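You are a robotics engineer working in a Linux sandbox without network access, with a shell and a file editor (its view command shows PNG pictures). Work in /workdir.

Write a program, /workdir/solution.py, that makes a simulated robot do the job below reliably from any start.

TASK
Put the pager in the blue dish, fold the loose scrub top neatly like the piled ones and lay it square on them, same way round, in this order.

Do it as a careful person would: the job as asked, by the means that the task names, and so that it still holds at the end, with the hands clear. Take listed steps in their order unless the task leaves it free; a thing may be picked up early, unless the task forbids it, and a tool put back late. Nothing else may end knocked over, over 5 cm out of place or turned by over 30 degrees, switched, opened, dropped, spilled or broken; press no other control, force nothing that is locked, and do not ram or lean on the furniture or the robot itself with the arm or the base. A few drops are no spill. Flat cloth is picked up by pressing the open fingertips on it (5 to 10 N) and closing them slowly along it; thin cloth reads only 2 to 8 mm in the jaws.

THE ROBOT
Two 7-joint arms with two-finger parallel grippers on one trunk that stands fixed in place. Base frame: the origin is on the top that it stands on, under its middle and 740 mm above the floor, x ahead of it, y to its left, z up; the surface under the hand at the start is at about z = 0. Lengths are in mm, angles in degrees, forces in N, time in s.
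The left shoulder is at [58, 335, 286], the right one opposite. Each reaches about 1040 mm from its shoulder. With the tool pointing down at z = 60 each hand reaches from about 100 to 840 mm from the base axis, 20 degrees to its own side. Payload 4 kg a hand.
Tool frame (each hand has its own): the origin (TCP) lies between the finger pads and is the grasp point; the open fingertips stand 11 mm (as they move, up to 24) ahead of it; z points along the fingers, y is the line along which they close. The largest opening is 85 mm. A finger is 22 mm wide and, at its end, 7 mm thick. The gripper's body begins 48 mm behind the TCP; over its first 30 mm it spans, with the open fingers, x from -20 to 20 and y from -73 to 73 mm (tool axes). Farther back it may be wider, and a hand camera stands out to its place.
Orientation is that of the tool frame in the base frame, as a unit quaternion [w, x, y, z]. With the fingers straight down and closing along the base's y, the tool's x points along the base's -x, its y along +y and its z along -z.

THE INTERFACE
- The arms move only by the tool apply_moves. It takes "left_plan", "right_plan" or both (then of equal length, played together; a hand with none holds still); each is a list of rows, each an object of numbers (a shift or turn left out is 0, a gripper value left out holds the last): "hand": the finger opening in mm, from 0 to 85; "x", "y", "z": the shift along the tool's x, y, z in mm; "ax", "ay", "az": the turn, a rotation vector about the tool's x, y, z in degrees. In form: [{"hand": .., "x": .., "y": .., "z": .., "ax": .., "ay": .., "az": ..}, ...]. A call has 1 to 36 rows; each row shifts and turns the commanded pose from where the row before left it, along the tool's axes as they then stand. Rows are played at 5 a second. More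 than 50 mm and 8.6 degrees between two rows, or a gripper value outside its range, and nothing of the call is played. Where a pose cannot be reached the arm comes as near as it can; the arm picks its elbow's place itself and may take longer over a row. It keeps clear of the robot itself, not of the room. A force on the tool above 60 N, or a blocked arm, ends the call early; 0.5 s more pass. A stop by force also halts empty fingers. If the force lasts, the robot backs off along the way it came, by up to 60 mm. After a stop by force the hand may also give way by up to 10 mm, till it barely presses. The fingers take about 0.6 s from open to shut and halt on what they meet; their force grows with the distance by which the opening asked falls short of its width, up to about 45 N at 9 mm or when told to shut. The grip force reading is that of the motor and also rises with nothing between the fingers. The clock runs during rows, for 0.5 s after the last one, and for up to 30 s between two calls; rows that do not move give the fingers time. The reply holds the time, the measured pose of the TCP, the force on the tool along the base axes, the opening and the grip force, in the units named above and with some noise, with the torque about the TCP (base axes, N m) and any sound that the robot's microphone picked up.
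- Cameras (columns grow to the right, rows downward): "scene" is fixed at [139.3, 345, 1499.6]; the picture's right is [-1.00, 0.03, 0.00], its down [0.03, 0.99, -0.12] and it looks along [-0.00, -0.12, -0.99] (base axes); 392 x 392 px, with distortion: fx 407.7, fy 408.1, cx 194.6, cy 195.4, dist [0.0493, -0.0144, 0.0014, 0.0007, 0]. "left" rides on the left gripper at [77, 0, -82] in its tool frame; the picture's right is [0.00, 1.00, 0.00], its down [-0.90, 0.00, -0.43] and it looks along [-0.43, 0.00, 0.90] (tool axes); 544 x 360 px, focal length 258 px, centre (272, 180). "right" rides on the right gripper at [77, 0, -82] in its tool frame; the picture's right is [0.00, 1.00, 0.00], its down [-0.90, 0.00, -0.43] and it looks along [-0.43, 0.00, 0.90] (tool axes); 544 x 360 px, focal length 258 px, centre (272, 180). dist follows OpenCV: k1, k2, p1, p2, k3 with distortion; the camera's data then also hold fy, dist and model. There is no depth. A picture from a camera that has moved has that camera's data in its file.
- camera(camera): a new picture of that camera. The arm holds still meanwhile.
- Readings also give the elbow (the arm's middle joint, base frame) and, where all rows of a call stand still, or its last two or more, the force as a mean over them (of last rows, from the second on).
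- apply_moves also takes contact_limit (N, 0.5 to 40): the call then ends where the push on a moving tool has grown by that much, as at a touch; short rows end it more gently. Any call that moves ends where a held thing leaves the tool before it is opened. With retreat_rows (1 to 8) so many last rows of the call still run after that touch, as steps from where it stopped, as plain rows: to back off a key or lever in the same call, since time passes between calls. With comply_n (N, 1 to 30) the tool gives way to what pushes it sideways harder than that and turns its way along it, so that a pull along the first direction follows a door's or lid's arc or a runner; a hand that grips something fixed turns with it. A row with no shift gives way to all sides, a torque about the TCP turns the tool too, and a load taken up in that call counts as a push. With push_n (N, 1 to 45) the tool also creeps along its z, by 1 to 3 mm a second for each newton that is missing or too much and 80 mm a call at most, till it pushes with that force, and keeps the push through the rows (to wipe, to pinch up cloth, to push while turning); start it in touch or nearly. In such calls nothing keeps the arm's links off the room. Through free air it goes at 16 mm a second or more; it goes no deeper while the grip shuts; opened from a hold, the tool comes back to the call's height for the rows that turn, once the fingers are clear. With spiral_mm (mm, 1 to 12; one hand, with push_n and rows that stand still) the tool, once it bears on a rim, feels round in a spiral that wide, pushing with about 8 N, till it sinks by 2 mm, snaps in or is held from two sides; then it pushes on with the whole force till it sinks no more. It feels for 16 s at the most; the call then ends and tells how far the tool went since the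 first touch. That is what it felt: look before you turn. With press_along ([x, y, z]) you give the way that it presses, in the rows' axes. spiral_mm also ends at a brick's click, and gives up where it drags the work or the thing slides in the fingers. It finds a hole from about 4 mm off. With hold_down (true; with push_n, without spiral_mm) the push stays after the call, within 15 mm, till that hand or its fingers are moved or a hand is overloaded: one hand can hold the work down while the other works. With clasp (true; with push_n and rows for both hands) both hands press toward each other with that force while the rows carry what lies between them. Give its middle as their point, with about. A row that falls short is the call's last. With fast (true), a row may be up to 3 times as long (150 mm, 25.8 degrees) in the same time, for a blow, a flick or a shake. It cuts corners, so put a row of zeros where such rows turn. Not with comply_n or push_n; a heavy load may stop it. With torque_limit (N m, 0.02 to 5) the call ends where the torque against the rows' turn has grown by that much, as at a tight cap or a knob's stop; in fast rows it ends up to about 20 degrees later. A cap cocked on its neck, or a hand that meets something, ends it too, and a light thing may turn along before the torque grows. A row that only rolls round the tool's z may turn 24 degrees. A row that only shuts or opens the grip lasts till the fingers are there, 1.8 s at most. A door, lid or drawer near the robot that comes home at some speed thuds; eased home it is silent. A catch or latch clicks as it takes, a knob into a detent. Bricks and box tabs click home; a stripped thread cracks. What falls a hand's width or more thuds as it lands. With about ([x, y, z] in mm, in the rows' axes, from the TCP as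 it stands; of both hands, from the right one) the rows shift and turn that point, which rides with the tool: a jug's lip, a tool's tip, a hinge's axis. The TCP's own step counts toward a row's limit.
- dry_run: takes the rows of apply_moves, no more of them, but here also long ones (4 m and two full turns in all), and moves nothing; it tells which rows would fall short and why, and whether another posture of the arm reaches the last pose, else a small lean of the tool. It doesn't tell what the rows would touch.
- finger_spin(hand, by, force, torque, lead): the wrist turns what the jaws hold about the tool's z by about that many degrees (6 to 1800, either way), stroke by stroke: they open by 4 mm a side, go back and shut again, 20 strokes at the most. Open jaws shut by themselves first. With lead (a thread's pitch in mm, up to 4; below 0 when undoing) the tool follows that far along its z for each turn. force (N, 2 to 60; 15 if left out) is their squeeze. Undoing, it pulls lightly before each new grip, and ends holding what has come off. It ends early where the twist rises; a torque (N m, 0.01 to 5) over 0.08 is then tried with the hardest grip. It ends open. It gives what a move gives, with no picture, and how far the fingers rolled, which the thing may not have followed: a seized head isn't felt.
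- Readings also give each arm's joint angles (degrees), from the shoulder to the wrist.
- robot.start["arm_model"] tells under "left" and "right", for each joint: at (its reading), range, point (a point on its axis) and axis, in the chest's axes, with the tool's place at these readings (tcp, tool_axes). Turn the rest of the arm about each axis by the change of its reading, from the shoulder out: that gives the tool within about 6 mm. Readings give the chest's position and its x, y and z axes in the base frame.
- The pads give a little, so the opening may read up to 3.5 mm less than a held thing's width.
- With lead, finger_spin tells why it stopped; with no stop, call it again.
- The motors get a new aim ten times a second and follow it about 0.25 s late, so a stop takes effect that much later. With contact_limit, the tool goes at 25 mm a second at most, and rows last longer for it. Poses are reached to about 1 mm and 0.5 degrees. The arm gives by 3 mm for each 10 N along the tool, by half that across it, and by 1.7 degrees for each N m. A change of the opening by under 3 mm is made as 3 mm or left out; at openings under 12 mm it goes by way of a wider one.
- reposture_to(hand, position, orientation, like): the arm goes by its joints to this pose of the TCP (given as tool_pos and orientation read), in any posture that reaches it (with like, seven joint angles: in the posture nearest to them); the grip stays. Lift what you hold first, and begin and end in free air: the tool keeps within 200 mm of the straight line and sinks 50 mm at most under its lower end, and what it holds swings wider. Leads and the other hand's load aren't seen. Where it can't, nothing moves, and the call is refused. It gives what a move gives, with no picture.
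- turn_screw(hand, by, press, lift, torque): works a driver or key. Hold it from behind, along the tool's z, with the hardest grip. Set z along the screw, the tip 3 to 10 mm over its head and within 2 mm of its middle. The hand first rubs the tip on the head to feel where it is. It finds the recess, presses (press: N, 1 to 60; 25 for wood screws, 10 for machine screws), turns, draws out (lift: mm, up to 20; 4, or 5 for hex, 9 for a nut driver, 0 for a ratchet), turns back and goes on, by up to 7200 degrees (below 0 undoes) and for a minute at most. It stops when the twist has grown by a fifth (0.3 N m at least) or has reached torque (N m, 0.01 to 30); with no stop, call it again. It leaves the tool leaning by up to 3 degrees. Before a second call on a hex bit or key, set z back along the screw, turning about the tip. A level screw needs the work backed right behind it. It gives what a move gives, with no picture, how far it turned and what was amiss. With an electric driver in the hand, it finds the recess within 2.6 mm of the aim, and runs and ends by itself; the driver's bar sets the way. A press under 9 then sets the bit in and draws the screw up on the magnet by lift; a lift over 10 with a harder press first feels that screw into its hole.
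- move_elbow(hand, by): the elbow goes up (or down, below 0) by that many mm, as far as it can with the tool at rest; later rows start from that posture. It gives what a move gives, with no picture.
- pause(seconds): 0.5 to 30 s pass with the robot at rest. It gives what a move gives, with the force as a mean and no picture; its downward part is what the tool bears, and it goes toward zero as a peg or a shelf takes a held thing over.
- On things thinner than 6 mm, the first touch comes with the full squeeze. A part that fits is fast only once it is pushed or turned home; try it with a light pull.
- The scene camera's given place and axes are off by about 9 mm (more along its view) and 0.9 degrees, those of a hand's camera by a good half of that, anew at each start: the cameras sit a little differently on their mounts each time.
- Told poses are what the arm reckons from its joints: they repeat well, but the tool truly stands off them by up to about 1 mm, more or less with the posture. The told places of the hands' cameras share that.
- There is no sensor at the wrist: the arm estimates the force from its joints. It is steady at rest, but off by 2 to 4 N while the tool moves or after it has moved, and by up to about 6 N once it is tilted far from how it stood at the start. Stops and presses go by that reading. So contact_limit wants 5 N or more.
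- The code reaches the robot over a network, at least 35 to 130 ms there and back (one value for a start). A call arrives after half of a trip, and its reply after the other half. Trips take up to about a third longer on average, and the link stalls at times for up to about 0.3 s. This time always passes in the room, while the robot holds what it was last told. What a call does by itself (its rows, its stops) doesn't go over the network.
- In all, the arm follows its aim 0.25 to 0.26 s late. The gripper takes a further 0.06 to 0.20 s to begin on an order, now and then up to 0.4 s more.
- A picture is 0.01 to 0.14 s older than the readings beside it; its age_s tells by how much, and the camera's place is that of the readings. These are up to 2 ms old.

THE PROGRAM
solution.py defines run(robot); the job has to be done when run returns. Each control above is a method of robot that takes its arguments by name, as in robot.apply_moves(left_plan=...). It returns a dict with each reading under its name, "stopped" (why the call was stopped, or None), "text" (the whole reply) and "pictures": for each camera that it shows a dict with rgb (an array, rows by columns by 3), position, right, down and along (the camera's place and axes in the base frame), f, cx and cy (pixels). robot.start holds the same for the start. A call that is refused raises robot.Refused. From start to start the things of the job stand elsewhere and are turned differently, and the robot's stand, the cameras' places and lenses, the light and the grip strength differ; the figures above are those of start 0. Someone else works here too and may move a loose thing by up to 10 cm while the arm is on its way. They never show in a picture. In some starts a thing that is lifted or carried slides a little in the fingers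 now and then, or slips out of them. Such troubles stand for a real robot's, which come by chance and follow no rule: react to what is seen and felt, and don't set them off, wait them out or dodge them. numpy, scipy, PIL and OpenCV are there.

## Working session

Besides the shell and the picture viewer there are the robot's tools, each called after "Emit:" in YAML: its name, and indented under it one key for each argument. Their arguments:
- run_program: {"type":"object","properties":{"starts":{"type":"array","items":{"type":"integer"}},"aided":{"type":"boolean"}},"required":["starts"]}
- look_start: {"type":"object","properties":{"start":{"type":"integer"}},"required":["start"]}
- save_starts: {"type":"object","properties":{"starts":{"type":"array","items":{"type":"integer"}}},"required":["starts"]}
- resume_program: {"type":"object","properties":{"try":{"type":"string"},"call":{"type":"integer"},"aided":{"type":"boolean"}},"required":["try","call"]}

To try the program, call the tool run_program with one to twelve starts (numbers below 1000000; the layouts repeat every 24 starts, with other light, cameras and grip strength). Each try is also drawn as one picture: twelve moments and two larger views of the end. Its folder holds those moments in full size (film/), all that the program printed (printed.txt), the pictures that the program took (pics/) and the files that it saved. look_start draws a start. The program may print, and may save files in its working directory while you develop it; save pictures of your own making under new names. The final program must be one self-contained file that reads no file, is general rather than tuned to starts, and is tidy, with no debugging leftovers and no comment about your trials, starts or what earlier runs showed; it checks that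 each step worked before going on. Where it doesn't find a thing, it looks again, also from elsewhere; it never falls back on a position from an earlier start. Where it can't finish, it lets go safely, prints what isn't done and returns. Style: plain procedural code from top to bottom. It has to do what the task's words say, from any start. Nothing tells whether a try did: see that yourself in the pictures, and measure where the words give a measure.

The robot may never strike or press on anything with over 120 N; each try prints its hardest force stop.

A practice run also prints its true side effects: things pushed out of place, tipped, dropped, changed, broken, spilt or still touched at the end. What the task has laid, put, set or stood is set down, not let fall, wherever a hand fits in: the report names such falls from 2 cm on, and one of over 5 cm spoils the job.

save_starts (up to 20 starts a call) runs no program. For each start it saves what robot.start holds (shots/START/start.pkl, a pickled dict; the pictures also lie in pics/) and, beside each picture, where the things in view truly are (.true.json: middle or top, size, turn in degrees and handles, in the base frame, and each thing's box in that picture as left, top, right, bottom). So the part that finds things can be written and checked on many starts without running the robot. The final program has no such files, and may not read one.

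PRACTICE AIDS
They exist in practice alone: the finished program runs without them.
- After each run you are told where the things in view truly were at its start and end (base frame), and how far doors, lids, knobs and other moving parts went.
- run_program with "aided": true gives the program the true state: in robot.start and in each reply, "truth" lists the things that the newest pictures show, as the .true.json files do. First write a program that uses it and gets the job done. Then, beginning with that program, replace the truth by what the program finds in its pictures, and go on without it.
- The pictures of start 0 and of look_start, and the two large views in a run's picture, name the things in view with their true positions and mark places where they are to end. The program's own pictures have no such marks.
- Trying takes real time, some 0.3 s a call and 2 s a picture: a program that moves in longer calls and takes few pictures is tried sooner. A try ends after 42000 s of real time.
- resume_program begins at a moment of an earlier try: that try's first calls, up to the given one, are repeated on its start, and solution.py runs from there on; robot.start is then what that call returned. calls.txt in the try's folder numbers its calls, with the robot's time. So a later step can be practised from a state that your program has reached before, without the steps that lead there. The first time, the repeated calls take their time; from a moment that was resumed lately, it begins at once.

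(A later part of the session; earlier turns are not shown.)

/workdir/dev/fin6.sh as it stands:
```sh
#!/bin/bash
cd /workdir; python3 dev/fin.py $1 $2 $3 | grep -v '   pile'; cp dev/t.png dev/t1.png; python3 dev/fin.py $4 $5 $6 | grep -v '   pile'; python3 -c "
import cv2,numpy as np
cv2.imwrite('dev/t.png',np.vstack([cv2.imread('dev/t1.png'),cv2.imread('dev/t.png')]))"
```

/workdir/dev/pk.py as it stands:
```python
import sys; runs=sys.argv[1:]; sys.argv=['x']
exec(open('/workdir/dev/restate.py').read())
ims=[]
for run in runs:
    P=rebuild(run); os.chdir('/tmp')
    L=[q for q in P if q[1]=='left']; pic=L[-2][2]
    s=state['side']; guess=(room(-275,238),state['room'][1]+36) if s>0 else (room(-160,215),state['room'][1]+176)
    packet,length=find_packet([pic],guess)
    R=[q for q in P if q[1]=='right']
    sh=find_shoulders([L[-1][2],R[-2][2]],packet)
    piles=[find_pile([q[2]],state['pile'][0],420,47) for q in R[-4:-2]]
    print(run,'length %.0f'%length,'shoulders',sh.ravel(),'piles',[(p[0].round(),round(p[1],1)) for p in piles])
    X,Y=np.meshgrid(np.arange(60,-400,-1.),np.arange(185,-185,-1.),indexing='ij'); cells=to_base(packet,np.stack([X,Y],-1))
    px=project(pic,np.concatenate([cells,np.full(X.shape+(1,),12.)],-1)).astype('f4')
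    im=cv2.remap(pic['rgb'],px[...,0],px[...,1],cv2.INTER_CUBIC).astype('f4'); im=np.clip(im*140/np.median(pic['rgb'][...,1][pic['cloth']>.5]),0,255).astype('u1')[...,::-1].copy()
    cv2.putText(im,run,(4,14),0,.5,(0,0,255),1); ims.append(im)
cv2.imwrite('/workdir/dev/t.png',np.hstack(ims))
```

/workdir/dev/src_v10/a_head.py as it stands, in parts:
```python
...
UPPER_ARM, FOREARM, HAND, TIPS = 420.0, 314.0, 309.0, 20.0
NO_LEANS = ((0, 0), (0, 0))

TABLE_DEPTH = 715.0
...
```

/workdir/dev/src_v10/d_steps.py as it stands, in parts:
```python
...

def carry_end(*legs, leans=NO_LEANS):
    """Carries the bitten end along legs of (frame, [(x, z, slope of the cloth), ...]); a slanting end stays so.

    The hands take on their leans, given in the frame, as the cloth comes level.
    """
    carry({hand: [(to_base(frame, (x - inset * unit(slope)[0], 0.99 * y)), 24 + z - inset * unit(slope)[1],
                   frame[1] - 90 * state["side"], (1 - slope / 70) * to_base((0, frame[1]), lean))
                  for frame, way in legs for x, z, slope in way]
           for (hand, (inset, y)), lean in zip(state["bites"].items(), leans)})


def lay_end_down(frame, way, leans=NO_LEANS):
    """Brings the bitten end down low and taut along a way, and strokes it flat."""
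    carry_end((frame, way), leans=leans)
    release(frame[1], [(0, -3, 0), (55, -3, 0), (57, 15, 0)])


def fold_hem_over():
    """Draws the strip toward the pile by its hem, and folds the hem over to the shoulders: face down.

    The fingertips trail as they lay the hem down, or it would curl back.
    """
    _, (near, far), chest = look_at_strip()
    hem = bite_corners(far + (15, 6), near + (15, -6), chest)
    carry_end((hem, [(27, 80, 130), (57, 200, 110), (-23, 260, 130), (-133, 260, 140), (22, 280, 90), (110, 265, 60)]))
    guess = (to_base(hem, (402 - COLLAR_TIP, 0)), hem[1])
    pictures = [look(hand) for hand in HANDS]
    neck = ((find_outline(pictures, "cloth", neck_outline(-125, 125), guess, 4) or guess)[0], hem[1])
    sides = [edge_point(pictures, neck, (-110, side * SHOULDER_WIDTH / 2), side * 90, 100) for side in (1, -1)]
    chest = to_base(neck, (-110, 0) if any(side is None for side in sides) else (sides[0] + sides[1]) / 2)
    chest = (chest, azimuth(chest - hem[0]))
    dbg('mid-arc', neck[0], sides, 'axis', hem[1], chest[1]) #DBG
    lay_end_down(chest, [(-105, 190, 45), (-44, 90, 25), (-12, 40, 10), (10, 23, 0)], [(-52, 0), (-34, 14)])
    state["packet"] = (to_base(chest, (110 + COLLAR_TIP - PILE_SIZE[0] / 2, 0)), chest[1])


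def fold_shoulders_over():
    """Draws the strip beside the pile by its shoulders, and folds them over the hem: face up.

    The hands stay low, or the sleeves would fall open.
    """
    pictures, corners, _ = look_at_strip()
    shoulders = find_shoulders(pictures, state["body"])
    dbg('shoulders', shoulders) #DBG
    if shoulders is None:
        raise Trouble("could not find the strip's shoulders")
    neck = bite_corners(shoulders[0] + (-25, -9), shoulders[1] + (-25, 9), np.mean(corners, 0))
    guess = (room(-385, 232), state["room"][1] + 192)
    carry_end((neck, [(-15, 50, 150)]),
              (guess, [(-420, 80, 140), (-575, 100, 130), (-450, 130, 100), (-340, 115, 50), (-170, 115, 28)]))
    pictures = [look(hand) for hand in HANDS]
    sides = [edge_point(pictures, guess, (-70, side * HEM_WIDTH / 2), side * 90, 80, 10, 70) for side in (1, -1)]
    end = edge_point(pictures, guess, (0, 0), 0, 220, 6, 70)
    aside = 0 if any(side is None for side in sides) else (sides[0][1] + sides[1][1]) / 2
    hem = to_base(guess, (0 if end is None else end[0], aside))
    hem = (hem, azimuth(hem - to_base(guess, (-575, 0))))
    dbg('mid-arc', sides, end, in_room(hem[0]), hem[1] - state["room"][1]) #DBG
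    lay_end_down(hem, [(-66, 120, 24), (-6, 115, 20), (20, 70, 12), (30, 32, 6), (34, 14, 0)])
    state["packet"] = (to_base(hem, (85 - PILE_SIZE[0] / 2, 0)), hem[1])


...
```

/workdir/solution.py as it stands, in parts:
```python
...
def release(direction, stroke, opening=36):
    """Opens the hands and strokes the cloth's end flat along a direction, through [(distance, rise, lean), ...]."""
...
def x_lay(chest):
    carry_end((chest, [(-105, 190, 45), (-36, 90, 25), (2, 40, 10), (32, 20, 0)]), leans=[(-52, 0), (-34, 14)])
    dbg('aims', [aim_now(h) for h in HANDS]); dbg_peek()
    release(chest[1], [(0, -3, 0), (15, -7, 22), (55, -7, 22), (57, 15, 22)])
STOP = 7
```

View /workdir/dev/t.png

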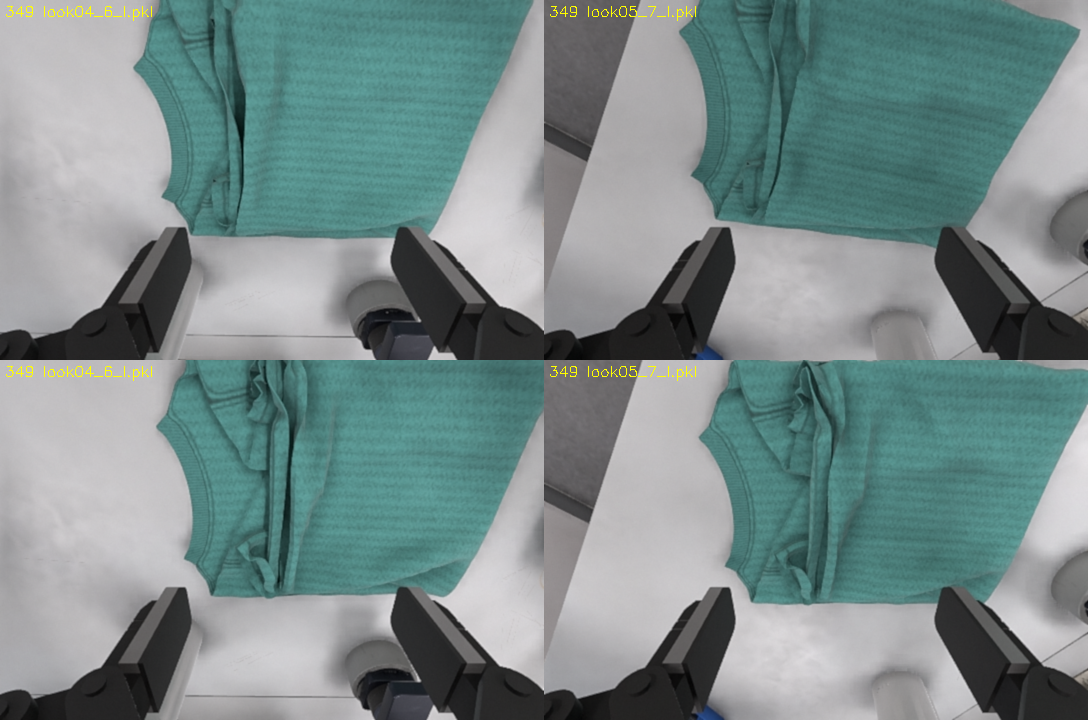

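```bash
cd /workdir; python3 - <<'EOF'
p='src/d_steps.py'; s=open(p).read()
a=s.index('def lay_end_down'); b=s.index('def fold_hem_over')
s=s[:a]+s[b:]
s=s.replace('''    lay_end_down(chest, [(-105, 190, 45), (-44, 90, 25), (-12, 40, 10), (10, 23, 0)], [(-52, 0), (-34, 14)])
''','''    carry_end((chest, [(-105, 190, 45), (-36, 90, 25), (2, 40, 10), (32, 20, 0)]), leans=[(-52, 0), (-34, 14)])
    release(chest[1], [(0, -3, 0), (15, -7, 22), (55, -7, 22), (57, 15, 22)])
''')
s=s.replace('''    lay_end_down(hem, [(-66, 120, 24), (-6, 115, 20), (20, 70, 12), (30, 32, 6), (34, 14, 0)])
''','''    carry_end((hem, [(-66, 120, 24), (-6, 115, 20), (20, 70, 12), (30, 32, 6), (34, 14, 0)]))
    release(hem[1], [(0, -3, 0), (55, -3, 0), (57, 15, 0)])
''')
s=s.replace('leans=NO_LEANS','leans=((0, 0), (0, 0))')
open(p,'w').write(s)
p='src/a_head.py'; s=open(p).read()
s=s.replace('NO_LEANS = ((0, 0), (0, 0))\n','')
open(p,'w').write(s)
EOF
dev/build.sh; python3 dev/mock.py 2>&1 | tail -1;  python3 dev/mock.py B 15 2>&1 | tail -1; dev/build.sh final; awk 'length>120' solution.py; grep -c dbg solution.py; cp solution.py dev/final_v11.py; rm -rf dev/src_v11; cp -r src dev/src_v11
```

```text
1413 solution.py
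The pager is in the dish and the folded top lies on the pile.
The pager is in the dish and the folded top lies on the pile.
1302 solution.py
0
```

Emit:
run_program:
  starts: [360,361,362,363,364,365]

```text
start 360: the program ran to its end; ended at 233 s after 101 calls; force stops 0; side effects: none; picture: runs/122_start360/film.png
truly, at the start (base frame, mm): pager middle [153.0, -58.0, 10.0], turned 83.0 degrees; dish top [181.0, 627.0, 4.0], turned 62.0 degrees; teal scrub top middle [327.0, 241.0, 7.0], its own corners (two of the hem, then the upper outer ends) [[579.0, 374.0, 2.0], [370.0, -76.0, 2.0], [387.0, -66.0, 5.0], [279.0, 303.0, 9.0]], the middle of its top edge [513.0, 298.0, 6.0], 49% lying open; blue dish middle [181.0, 627.0, 13.0], turned 62.0 degrees
truly, at the end (base frame, mm): pager middle [183.0, 629.0, 14.0], turned -117.0 degrees; dish top [180.0, 627.0, 4.0], turned 62.0 degrees; teal scrub top middle [364.0, -312.0, 70.0], its own corners (two of the hem, then the upper outer ends) [[217.0, -403.0, 68.0], [220.0, -253.0, 68.0], [332.0, -352.0, 74.0], [284.0, -426.0, 70.0]], the middle of its top edge [189.0, -321.0, 64.0], 29% lying open; folded teal scrub top middle [349.0, -311.0, 49.0], turned 95.0 degrees; folded teal scrub top middle [340.0, -312.0, 29.0], turned 96.0 degrees; folded teal scrub top middle [334.0, -316.0, 9.0], turned 93.0 degrees
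The pager is in the dish and the folded top lies on the pile.

start 361: the program ran to its end; ended at 265 s after 108 calls; force stops 0; side effects: none; picture: runs/122_start361/film.png
truly, at the start (base frame, mm): pager middle [182.0, -93.0, 10.0], turned 125.0 degrees; dish top [234.0, 628.0, 4.0], turned 78.0 degrees; teal scrub top middle [327.0, 241.0, 7.0], its own corners (two of the hem, then the upper outer ends) [[579.0, 374.0, 2.0], [370.0, -76.0, 2.0], [387.0, -66.0, 5.0], [279.0, 303.0, 9.0]], the middle of its top edge [513.0, 298.0, 6.0], 49% lying open; blue dish middle [234.0, 628.0, 13.0], turned 78.0 degrees
truly, at the end (base frame, mm): pager middle [232.0, 630.0, 14.0], turned -102.0 degrees; dish top [234.0, 628.0, 4.0], turned 78.0 degrees; teal scrub top middle [387.0, -330.0, 72.0], its own corners (two of the hem, then the upper outer ends) [[259.0, -417.0, 66.0], [249.0, -271.0, 66.0], [319.0, -391.0, 78.0], [325.0, -440.0, 71.0]], the middle of its top edge [220.0, -322.0, 60.0], 27% lying open; folded teal scrub top middle [379.0, -333.0, 49.0], turned 93.0 degrees; folded teal scrub top middle [369.0, -333.0, 29.0], turned 94.0 degrees; folded teal scrub top middle [364.0, -336.0, 9.0], turned 91.0 degrees; long red sample tube middle [497.0, -545.0, 59.0], turned 90.0 degrees
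The pager is in the dish and the folded top lies on the pile.

start 362: the program ran to its end; ended at 230 s after 99 calls; force stops 0; side effects: none; picture: runs/122_start362/film.png
truly, at the start (base frame, mm): pager middle [195.0, -60.0, 10.0], turned 152.0 degrees; dish top [279.0, 610.0, 4.0], turned 97.0 degrees; teal scrub top middle [321.0, 258.0, 7.0], its own corners (two of the hem, then the upper outer ends) [[571.0, 393.0, 2.0], [367.0, -59.0, 2.0], [383.0, -48.0, 5.0], [272.0, 319.0, 9.0]], the middle of its top edge [506.0, 316.0, 6.0], 49% lying open; blue dish middle [279.0, 610.0, 13.0], turned 97.0 degrees; folded teal scrub top middle [398.0, -302.0, 49.0], turned 90.0 degrees; folded teal scrub top middle [388.0, -298.0, 29.0], turned 91.0 degrees; folded teal scrub top middle [381.0, -301.0, 9.0], turned 89.0 degrees
truly, at the end (base frame, mm): pager middle [279.0, 609.0, 14.0], turned -84.0 degrees; dish top [279.0, 610.0, 4.0], turned 97.0 degrees; teal scrub top middle [419.0, -302.0, 70.0], its own corners (two of the hem, then the upper outer ends) [[284.0, -377.0, 75.0], [288.0, -241.0, 67.0], [364.0, -350.0, 75.0], [334.0, -407.0, 73.0]], the middle of its top edge [243.0, -300.0, 61.0], 29% lying open; folded teal scrub top middle [398.0, -302.0, 49.0], turned 90.0 degrees; folded teal scrub top middle [388.0, -298.0, 29.0], turned 91.0 degrees; folded teal scrub top middle [381.0, -301.0, 9.0], turned 89.0 degrees
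The pager is in the dish and the folded top lies on the pile.

start 363: the program ran to its end; ended at 278 s after 112 calls; force stops 0; side effects: none; picture: runs/122_start363/film.png
truly, at the start (base frame, mm): pager middle [439.0, -435.0, 10.0], turned -171.0 degrees; dish top [124.0, 208.0, 4.0], turned 150.0 degrees; teal scrub top middle [343.0, -93.0, 7.0], its own corners (two of the hem, then the upper outer ends) [[428.0, 178.0, 2.0], [598.0, -287.0, 2.0], [603.0, -268.0, 5.0], [266.0, -83.0, 9.0]], the middle of its top edge [435.0, 78.0, 6.0], 49% lying open; folded teal scrub top middle [775.0, -483.0, 49.0], turned 141.0 degrees; folded teal scrub top middle [770.0, -492.0, 29.0], turned 142.0 degrees; folded teal scrub top middle [769.0, -498.0, 9.0], turned 139.0 degrees
truly, at the end (base frame, mm): pager middle [124.0, 208.0, 14.0], turned 150.0 degrees; dish top [124.0, 209.0, 4.0], turned 150.0 degrees; teal scrub top middle [787.0, -468.0, 72.0], its own corners (two of the hem, then the upper outer ends) [[739.0, -562.0, 74.0], [690.0, -514.0, 75.0], [779.0, -542.0, 84.0], [860.0, -539.0, 68.0]], the middle of its top edge [662.0, -600.0, 61.0], 29% lying open; folded teal scrub top middle [774.0, -484.0, 49.0], turned 141.0 degrees; folded teal scrub top middle [770.0, -492.0, 29.0], turned 142.0 degrees; folded teal scrub top middle [769.0, -498.0, 9.0], turned 139.0 degrees
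The pager is in the dish and the folded top lies on the pile.

start 364: the program ran to its end; ended at 244 s after 97 calls; force stops 0; side effects: none; picture: runs/122_start364/film.png
truly, at the start (base frame, mm): pager middle [280.0, -105.0, 10.0], turned 110.0 degrees; dish top [384.0, 651.0, 4.0], turned 117.0 degrees; teal scrub top middle [327.0, 241.0, 7.0], its own corners (two of the hem, then the upper outer ends) [[579.0, 374.0, 2.0], [370.0, -76.0, 2.0], [387.0, -66.0, 5.0], [279.0, 303.0, 9.0]], the middle of its top edge [513.0, 298.0, 6.0], 49% lying open; blue dish middle [384.0, 651.0, 13.0], turned 117.0 degrees; folded teal scrub top middle [358.0, -318.0, 49.0], turned 99.0 degrees; folded teal scrub top middle [350.0, -317.0, 29.0], turned 100.0 degrees; folded teal scrub top middle [345.0, -327.0, 9.0], turned 97.0 degrees
truly, at the end (base frame, mm): pager middle [383.0, 649.0, 14.0], turned -63.0 degrees; dish top [384.0, 651.0, 4.0], turned 117.0 degrees; teal scrub top middle [366.0, -312.0, 70.0], its own corners (two of the hem, then the upper outer ends) [[242.0, -396.0, 68.0], [242.0, -232.0, 71.0], [325.0, -367.0, 74.0], [299.0, -409.0, 68.0]], the middle of its top edge [180.0, -333.0, 61.0], 30% lying open; folded teal scrub top middle [358.0, -318.0, 49.0], turned 99.0 degrees; folded teal scrub top middle [350.0, -317.0, 29.0], turned 100.0 degrees; folded teal scrub top middle [345.0, -327.0, 9.0], turned 97.0 degrees
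The pager is in the dish and the folded top lies on the pile.

start 365: the program ran to its end; ended at 241 s after 102 calls; force stops 0; side effects: none; picture: runs/122_start365/film.png
truly, at the start (base frame, mm): pager middle [109.0, -15.0, 10.0], turned 80.0 degrees; dish top [390.0, 648.0, 4.0], turned 68.0 degrees; teal scrub top middle [298.0, 258.0, 7.0], its own corners (two of the hem, then the upper outer ends) [[549.0, 391.0, 2.0], [341.0, -59.0, 2.0], [358.0, -48.0, 5.0], [250.0, 320.0, 9.0]], the middle of its top edge [484.0, 315.0, 6.0], 49% lying open; blue dish middle [390.0, 648.0, 13.0], turned 68.0 degrees; folded teal scrub top middle [382.0, -334.0, 49.0], turned 86.0 degrees; folded teal scrub top middle [372.0, -325.0, 29.0], turned 87.0 degrees
truly, at the end (base frame, mm): pager middle [391.0, 644.0, 14.0], turned -112.0 degrees; dish top [390.0, 648.0, 4.0], turned 68.0 degrees; teal scrub top middle [395.0, -337.0, 71.0], its own corners (two of the hem, then the upper outer ends) [[258.0, -407.0, 66.0], [258.0, -275.0, 69.0], [316.0, -371.0, 73.0], [298.0, -423.0, 69.0]], the middle of its top edge [246.0, -305.0, 60.0], 29% lying open; folded teal scrub top middle [382.0, -334.0, 49.0], turned 86.0 degrees; folded teal scrub top middle [372.0, -325.0, 29.0], turned 87.0 degrees; folded teal scrub top middle [367.0, -327.0, 9.0], turned 84.0 degrees; long red sample tube middle [497.0, -545.0, 59.0], turned 90.0 degrees
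The pager is in the dish and the folded top lies on the pile.
```

```bash
cd /workdir; python3 dev/pk.py 122_start36{0,1,2,4,5} | grep length | cut -c1-70; cp dev/t.png dev/t3.png; dev/fin6.sh 122_start360:349,-311,95 122_start361:379,-333,93 122_start362:398,-302,90 122_start363:774,-484,141 122_start364:358,-318,99 122_start365:382,-334,86
```

```text
122_start360 length 350 shoulders [  -4.5  146.5    0.5 -145.5] piles 
122_start361 length 356 shoulders [   0.5  137.5   -4.5 -142.5] piles 
122_start362 length 349 shoulders [   2.5  146.5    4.5 -140.5] piles 
122_start364 length 356 shoulders [  -2.5  146.5   -0.5 -141.5] piles 
122_start365 length 356 shoulders [   6.5  153.5   -1.5 -135.5] piles 
122_start360 seen-true [ 1.  -3.4] 0.2
   end  x -179..177 y -154..149 | fold -177 left 148/144 right -144/-146 | L 356 W 303
122_start361 seen-true [-0.3 -2.5] 0.5
   end  x -176..193 y -150..139 | fold -170 left 133/133 right -147/-149 | L 368 W 289
122_start362 seen-true [ 1.  -4.1] 0.9
   end  x -189..177 y -157..148 | fold -183 left 133/146 right -154/-137 | L 366 W 305
122_start363 seen-true [  0.8 -15. ] 0.2
   end  x -188..180 y -144..171 | fold -183 left 161/146 right -142/-142 | L 369 W 316
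122_start364 seen-true [  2.7 -10.2] 0.4
   end  x -172..195 y -156..146 | fold -170 left 141/135 right -149/-150 | L 367 W 302
122_start365 seen-true [ 3.2 -1.7] 0.2
   end  x -182..179 y -156..156 | fold -177 left 147/143 right -153/-143 | L 360 W 312
```

View /workdir/dev/t.png

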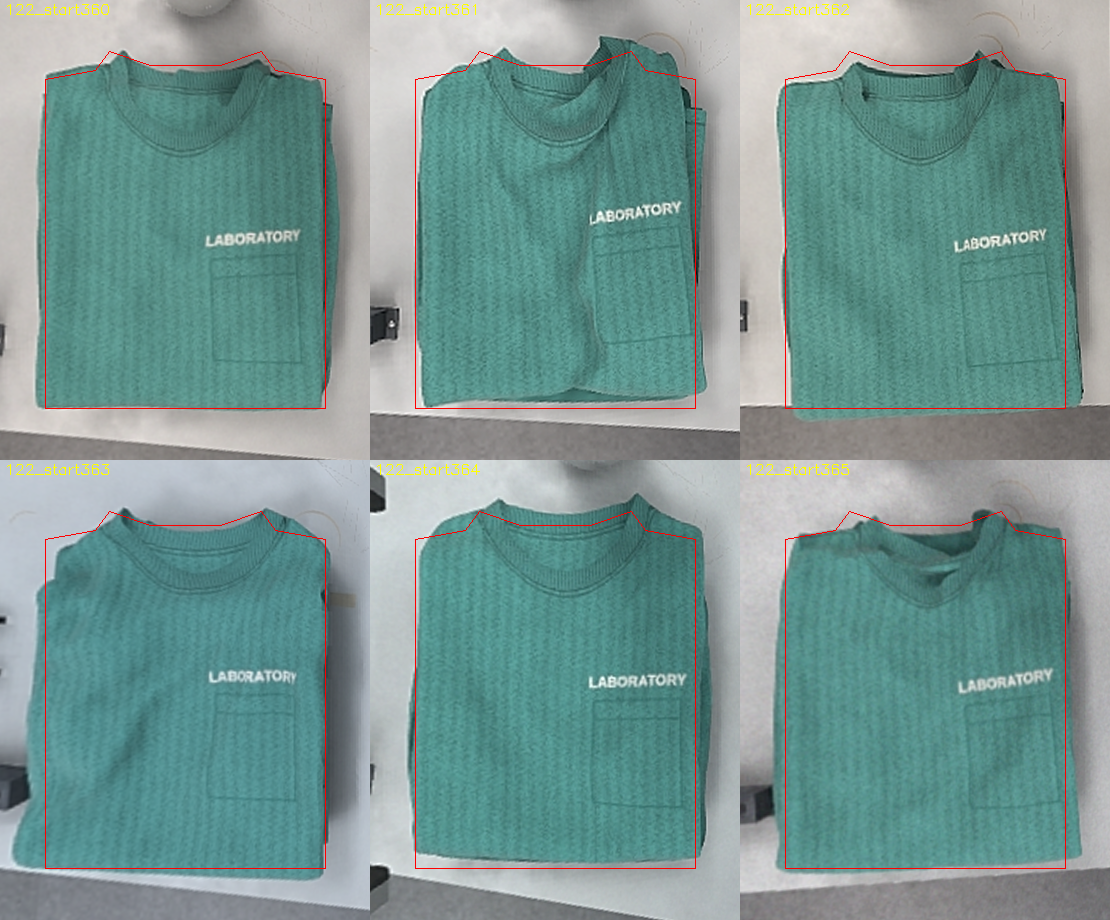

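View /workdir/dev/t3.png

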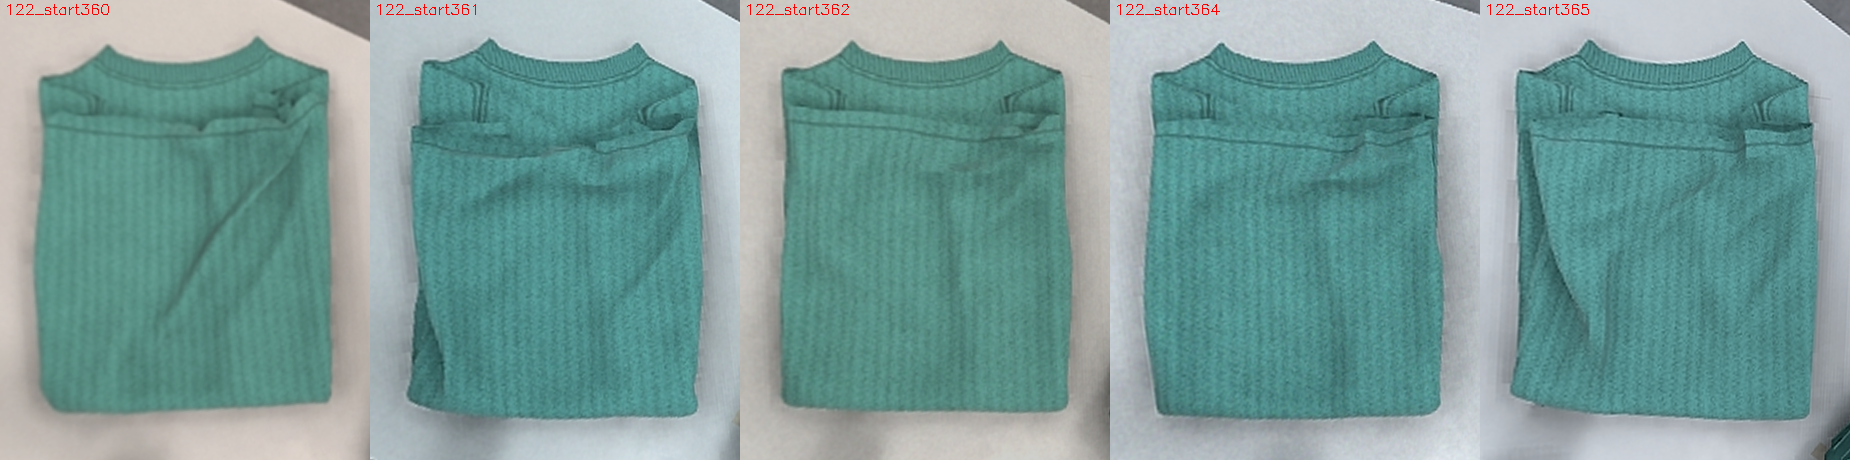

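```bash
cd /workdir; cat dev/stages2.py dev/pk2.py dev/widths.py; ls runs | tail -50 | tr '\n' ' '
```

```text
"""stages.py RUN.. : flat views (spread, turned over, strip) of final-build runs"""
import sys; runs=sys.argv[1:]; sys.argv=['x']
exec(open('/workdir/dev/restate.py').read())
cols=[]
for run in runs:
    P=rebuild(run); os.chdir('/tmp')
    pairs=[(a[2],b[2]) for a,b in zip(P,P[1:]) if a[1]=='left' and b[1]=='right' and abs(a[3][0][2]-280)<12 and abs(b[3][0][2]-280)<12 and norm(a[3][0]-b[3][0])>420]
    def flat(pics,frame,z=4):
        X,Y=np.meshgrid(np.arange(60,-720,-2.),np.arange(260,-380,-2.),indexing='ij'); cells=to_base(frame,np.stack([X,Y],-1))
        for p in pics:
            for c in range(3): p['c%d'%c]=np.where(np.isnan(p['cloth']),np.nan,p['rgb'][...,c]*150./np.median(p['rgb'][...,1][p['cloth']>.5])).astype('f4')
        im=np.nan_to_num(np.stack([sample(pics,'c%d'%c,cells,z) for c in (2,1,0)],-1)).clip(0,255).astype('u1')
        im[360]=(0,0,255); return im
    body=(lane(135,666),facing(90))
    ims=[flat(pairs[0],(lane(241,665),facing(90))),flat(pairs[1],body)]
    neck=find_outline([pairs[1][0]],"cloth",neck_outline(-250,60),body,4)
    b=(neck[0],facing(90)); print(run,'lane',state['lane'],'ends',find_strip_end([pairs[1][1]],b,(125,255)),'pile gap',round(float(min(off_pile(lane(x,0)) for x in range(0,400,40)))))
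    cv2.putText(ims[0],run,(4,14),0,.5,(0,0,255),1); cols.append(np.vstack(ims))
cv2.imwrite('/workdir/dev/t.png',np.hstack(cols))
import sys; runs=sys.argv[1:]; sys.argv=['x']
exec(open('/workdir/dev/restate.py').read())
rows=[]
for run in runs:
    P=rebuild(run); os.chdir('/tmp')
    L=[q for q in P if q[1]=='left']; R=[q for q in P if q[1]=='right']
    def flat(pics,frame,xs,z):
        X,Y=np.meshgrid(xs,np.arange(200,-200,-1.),indexing='ij'); cells=to_base(frame,np.stack([X,Y],-1))
        for p in pics:
            for c in range(3): p['c%d'%c]=np.where(np.isnan(p['cloth']),np.nan,p['rgb'][...,c]*140./np.median(p['rgb'][...,1][p['cloth']>.5])).astype('f4')
        im=np.nan_to_num(np.stack([sample(pics,'c%d'%c,cells,z) for c in (2,1,0)],-1)).clip(0,255).astype('u1')
        im[:,[60,340]]=(0,0,255); return im
    guess=(room(-160,215),state['room'][1]+176); packet,length=find_packet([L[-2][2]],guess)
    body=(lane(135,666),facing(90))
    ims=[flat([L[-4][2],R[-6][2]],body,np.arange(60,-700,-1.),6), np.vstack([flat([L[-2][2]],packet,np.arange(60,-400,-1.),12),flat([L[-1][2],R[-2][2]],packet,np.arange(60,-240,-1.),10)])]
    cv2.putText(ims[0],run,(4,14),0,.5,(0,0,255),1); rows+=ims; print(run,'len',round(length),find_shoulders([L[-1][2],R[-2][2]],packet).ravel(), 'lane',state['lane'])
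cv2.imwrite('/workdir/dev/t.png',cv2.resize(np.hstack(rows),None,fx=.8,fy=.8,interpolation=cv2.INTER_AREA))
import sys; runs=sys.argv[1:]; sys.argv=['x']
exec(open('/workdir/dev/restate.py').read())
def dbg(*a): pass
for run in runs:
    P=rebuild(run); os.chdir('/tmp')
    pairs=[(a[2],b[2]) for a,b in zip(P,P[1:]) if a[1]=='left' and b[1]=='right' and abs(a[3][0][2]-280)<12 and abs(b[3][0][2]-280)<12 and norm(a[3][0]-b[3][0])>420]
    pics=list(pairs[-1]); neck=find_outline(pics[:1],"cloth",neck_outline(-110,110),(lane(135,666),facing(90)),4); b=(neck[0],facing(90))
    out=[]
    for x in (-45,-150,-250,-350,-450,-550,-630):
        e=[edge_point(pics,b,(x,s*141),s*90,30,8,35) for s in (1,-1)]
        out.append('/'.join('  ?' if q is None else '%3.0f'%abs(q[1]) for q in e)+('=%3.0f'%(e[0][1]-e[1][1]) if all(q is not None for q in e) else '=  ?'))
    print(run,state['side'],'%.1f'%(neck[1]-b[1]),' '.join(out))
099_start326 100_start326 101_start326 102_start326 103_start326 104_start326 105_start328 105_start329 105_start330 105_start331 106_start332 106_start333 106_start334 106_start335 106_start336 106_start337 107_start338 107_start339 107_start340 107_start341 107_start342 107_start343 108_start340 109_start338 110_start344 110_start345 110_start346 110_start347 110_start348 110_start349 111_start349 112_start349 113_start349 114_start349 115_start349 116_start349 117_start349 118_start349 119_start349 120_start356 120_start357 120_start358 120_start359 121_start349 122_start360 122_start361 122_start362 122_start363 122_start364 122_start365 
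```

```bash
cd /workdir; python3 dev/widths.py 105_start328 105_start331 107_start339 122_start363 122_start36{0,1,2,4,5} 120_start35{6,7,8,9} | grep start; python3 dev/pk2.py 107_start339 122_start363 | tail -2
```

```text
105_start328 -1 -1.7 147/140=288 148/140=288 154/132=287   ?/134=  ? 166/128=294 168/120=288 170/110=280
105_start331 -1 -1.8 144/146=290 142/146=289 142/144=285   ?/144=  ? 154/140=293 159/132=292 166/128=293
107_start339 -1 -0.6 147/144=290 146/138=283 150/132=282   ?/126=  ? 156/116=273 158/  ?=  ? 164/  ?=  ?
122_start363 -1 -2.6 146/146=292 146/140=287 154/128=282   ?/124=  ? 164/114=278 166/  ?=  ? 168/  ?=  ?
122_start360 1 5.4 138/146=284 134/147=280   ?/146=  ?   ?/148=  ?   ?/144=  ? 138/140=277 140/130=270
122_start361 1 -2.5 144/136=281 144/135=279 150/  ?=  ? 156/128=285 158/126=284 156/130=286 158/126=284
122_start362 1 2.7 144/138=282 142/138=279   ?/136=  ?   ?/138=  ? 144/134=279 148/132=280 150/126=276
122_start364 1 0.1 145/142=286 138/140=278   ?/138=  ?   ?/140=  ?   ?/136=  ? 144/134=278 150/128=278
122_start365 1 1.1 152/142=294 144/146=290   ?/142=  ?   ?/142=  ?   ?/137=  ? 158/123=280 160/114=273
120_start356 1 2.4 146/136=282 140/140=280 142/138=281   ?/140=  ? 144/136=281 140/138=278 142/132=274
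120_start357 1 -1.9 146/142=288 144/140=284   ?/136=  ?   ?/134=  ?   ?/130=  ? 166/127=292 172/114=286
120_start358 1 -0.4 140/132=272 136/142=278   ?/144=  ?   ?/150=  ?   ?/154=  ? 134/164=298 136/170=305
120_start359 1 -0.1 148/132=279 144/134=277   ?/134=  ?   ?/134=  ? 144/132=276 146/134=280 150/128=278
 [   5.5 -138.5]]
122_start363 len 350 [  -2.5  141.5    7.5 -138.5] lane (array([ 113., -486.]), -9.0)
```

View /workdir/dev/t.png

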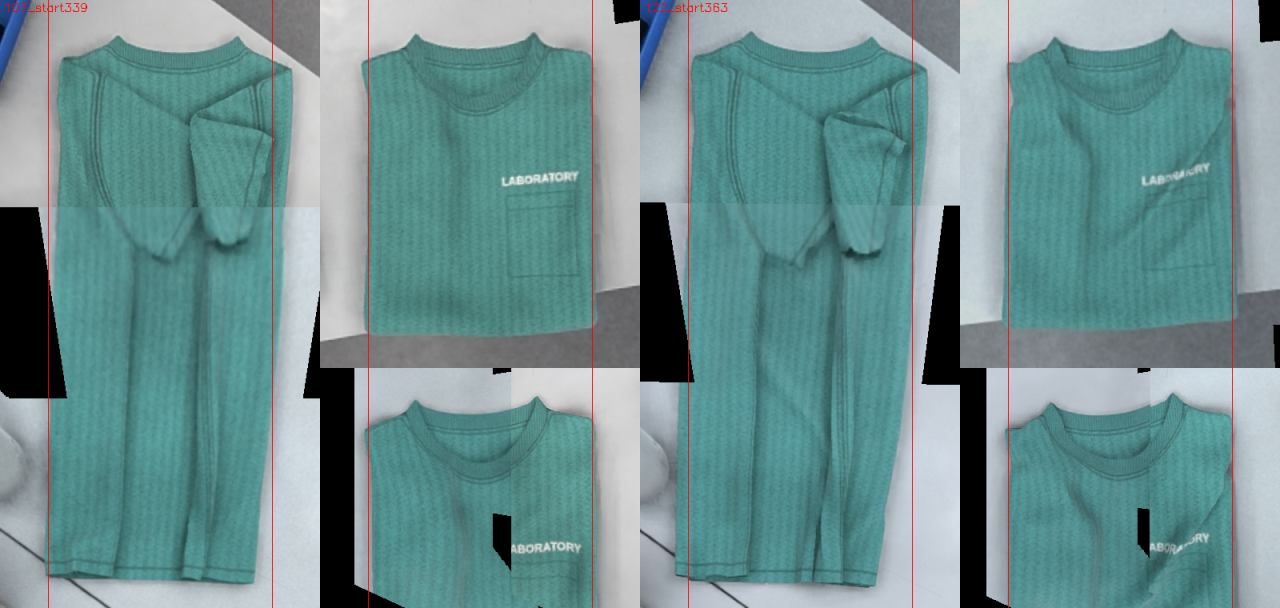

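```bash
cd /workdir; python3 dev/fin.py 105_start328:765,-453,144 105_start331:751,-486,151 107_start339:774,-484,141 122_start363:774,-484,141; grep -n "ahead, aside\|landing = " dev/src_v{5,6,7,8,9}/d_steps.py; tail -25 runs/122_start361/calls.txt | cut -c1-150
```

```text
105_start328 seen-true [ 2.2 -5. ] 0.6
   pile x -178..177 y -142..146 | fold -177 left 140/145 right -142/-139 | L 355 W 288
   end  x -195..179 y -155..170 | fold -191 left 163/137 right -148/-143 | L 374 W 325
105_start331 seen-true [ 3.  -5.6] 0.3
   pile x -178..177 y -142..146 | fold -177 left 140/145 right -141/-140 | L 355 W 288
   end  x -186..182 y -160..158 | fold -185 left 156/141 right -158/-146 | L 368 W 318
107_start339 seen-true [-0.  -5.1] 0.0
   pile x -179..176 y -142..146 | fold -177 left 141/145 right -141/-140 | L 355 W 288
   end  x -192..175 y -155..154 | fold -189 left 145/143 right -153/-143 | L 367 W 308
122_start363 seen-true [  0.8 -15. ] 0.2
   pile x -178..176 y -141..145 | fold -177 left 140/144 right -140/-140 | L 355 W 286
   end  x -188..180 y -144..171 | fold -183 left 161/146 right -142/-142 | L 369 W 316
dev/src_v5/d_steps.py:109:        ahead, aside = (to_base(frames, (0, -HEM / 2))[:, 0] @ axes_of((0, angle)).T).T
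dev/src_v5/d_steps.py:514:    landing = fold if side > 0 else (to_base(fold, (5, 15)), fold[1])
dev/src_v6/d_steps.py:144:        ahead, aside = (to_base(frames, (0, -HEM / 2))[:, 0] @ axes_of((0, angle)).T).T
dev/src_v6/d_steps.py:549:    landing = fold if side > 0 else (to_base(fold, (5, 23)), fold[1])
dev/src_v7/d_steps.py:144:        ahead, aside = (to_base(frames, (0, -HEM / 2))[:, 0] @ axes_of((0, angle)).T).T
dev/src_v7/d_steps.py:561:    ahead, aside, turn = (2, 2, -1.5) if side > 0 else (-5, -4, 0)
dev/src_v7/d_steps.py:565:    landing = fold if side > 0 else (to_base(fold, (5, 23)), fold[1])
dev/src_v8/d_steps.py:144:        ahead, aside = (to_base(frames, (0, -HEM / 2))[:, 0] @ axes_of((0, angle)).T).T
dev/src_v8/d_steps.py:561:    ahead, aside, turn = (8, 2, -1.5) if side > 0 else (0, -5, 0)
dev/src_v8/d_steps.py:565:    landing = fold if side > 0 else (to_base(fold, (5, 23)), fold[1])
dev/src_v9/d_steps.py:144:        ahead, aside = (to_base(frames, (0, -HEM / 2))[:, 0] @ axes_of((0, angle)).T).T
dev/src_v9/d_steps.py:561:    ahead, aside, turn = (5, 0, -1) if side > 0 else (3, -4, 0)
dev/src_v9/d_steps.py:565:    landing = fold if side > 0 else (to_base(fold, (5, 23)), fold[1])
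83 204.8 s apply_moves
84 208.2 s apply_moves
85 210.3 s apply_moves
86 213.6 s apply_moves
87 214.7 s apply_moves
88 218.2 s apply_moves
89 218.3 s camera
90 223.9 s apply_moves
91 223.9 s camera
92 224.1 s camera
93 228.8 s apply_moves
94 228.9 s camera
95 229.0 s camera
96 232.2 s apply_moves
97 235.5 s apply_moves
98 239.1 s apply_moves
99 241.2 s apply_moves
100 244.8 s apply_moves
101 247.3 s apply_moves
102 248.4 s apply_moves
103 252.0 s apply_moves
104 253.1 s apply_moves
105 258.7 s apply_moves
106 264.4 s reposture_to
107 264.5 s camera
```

View /workdir/dev/t.png

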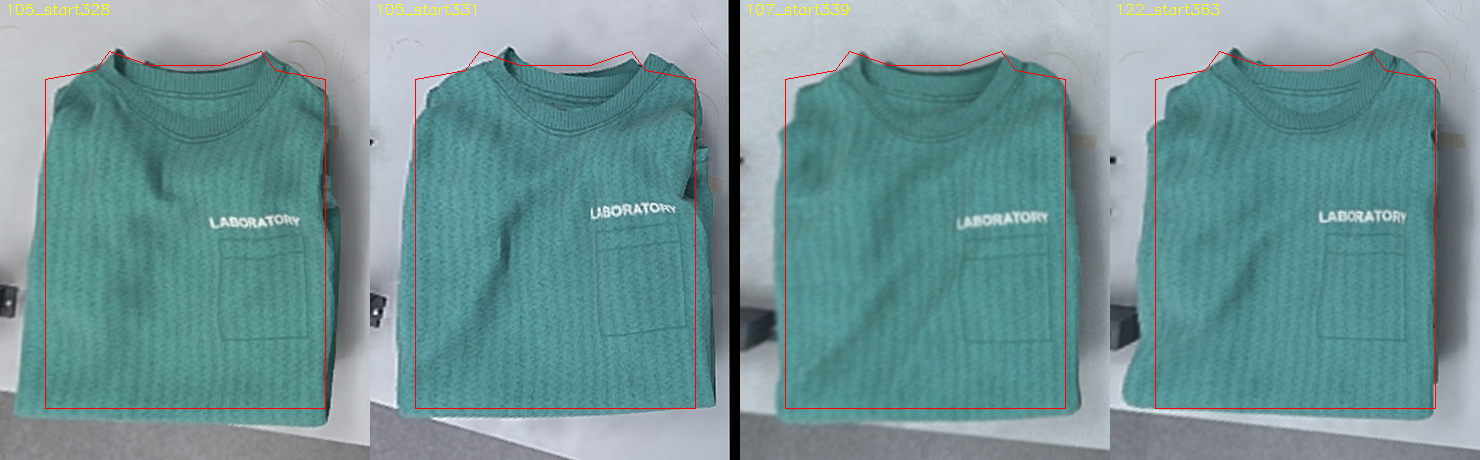

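```bash
cd /workdir; cat dev/x_326f.py; cat dev/restate.py
```

```text
RESUME = ('086_start326', 9)
def x_step():
    pile = state["pile"] = (np.array([336.5, -323.]), 182.4)
    dbg_peek()
    way, starts = unit(pile[1]), {hand: aim_now(hand) for hand in HANDS}
    for d, z, lean in [(22, 0, 6), (44, 0, 12), (70, -2, 18), (96, -4, 24)]:
        move({hand: [aim(hand, now[:2] + d * way, now[2] + z, now[3], now[4:] + lean * way)] for hand, now in starts.items()}, 15)
        dbg_status('stroke'); dbg_peek()
STEPS[9] = ("x", x_step)
"""restate.py RUN.. : rebuild state6.pk / state8.pk of a final-build run from its pictures (for debug resumes)"""
exec(open('/workdir/dev/off.py').read())
def pics_of(run):
    out=[]; E={'left':[],'right':[]}
    for f in sorted(glob.glob(f'/workdir/runs/{run}/pics/*.png')):
        h=f.split('_')[-1][:-4]
        if h=='scene' or '/000_' in f: continue
        p=raw(f); pose=tool_of(p)
        if len(E[h])<3:
            e=mount_error(p,pose,85.2)
            if e is not None: E[h].append(e)
        out.append((f.split('/')[-1],h,p,pose))
    return [(n,h,prepare(p,pose,85.2,np.median(E[h],0)),pose) for n,h,p,pose in out],E
def rebuild(run):
    P,E=pics_of(run); S=[P[0][2],P[1][2]]; state.clear()
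    state['mount errors']=E; state['edge']=find_table_edge(S); pile=find_pile(S,(450,0),850,50) or find_pile([q[2] for q in P[2:4]],(450,0),850,50)
    for n,h,p,pose in P[2:]:
        if h=='right' and 400<pose[0][2]<470:
            q=find_pile([p],pile[0],420,50)
            if q: pile=q; break
    set_room(state['edge'],pile); dish=find_dish(S,(450,0),850) or find_dish([q[2] for q in P[2:6]],(450,0),850)
    for n,h,p,pose in P[2:12]:
        if 200<pose[0][2]<240: dish=find_dish([p],dish[0] if dish else pose[0][:2],300) or dish
    state['dish']=dish; state['pile height']=57.5; set_lane(); state['body']=(lane(135,666),facing(90))
    return P
if __name__=='__main__' and sys.argv[0].endswith('restate.py'):
    for run in sys.argv[1:]:
        P=rebuild(run); print(run,state['lane'],state['side'],state['pile'])
        pickle.dump(dict(state),open(f'/workdir/runs/{run}/state6.pk','wb'))
        if state['side']<0: state['packet']=(room(-160,215),state['room'][1]+176)
        else: state['packet']=(room(-275,238),state['room'][1]+36)
        pickle.dump(dict(state),open(f'/workdir/runs/{run}/state8.pk','wb'))
```

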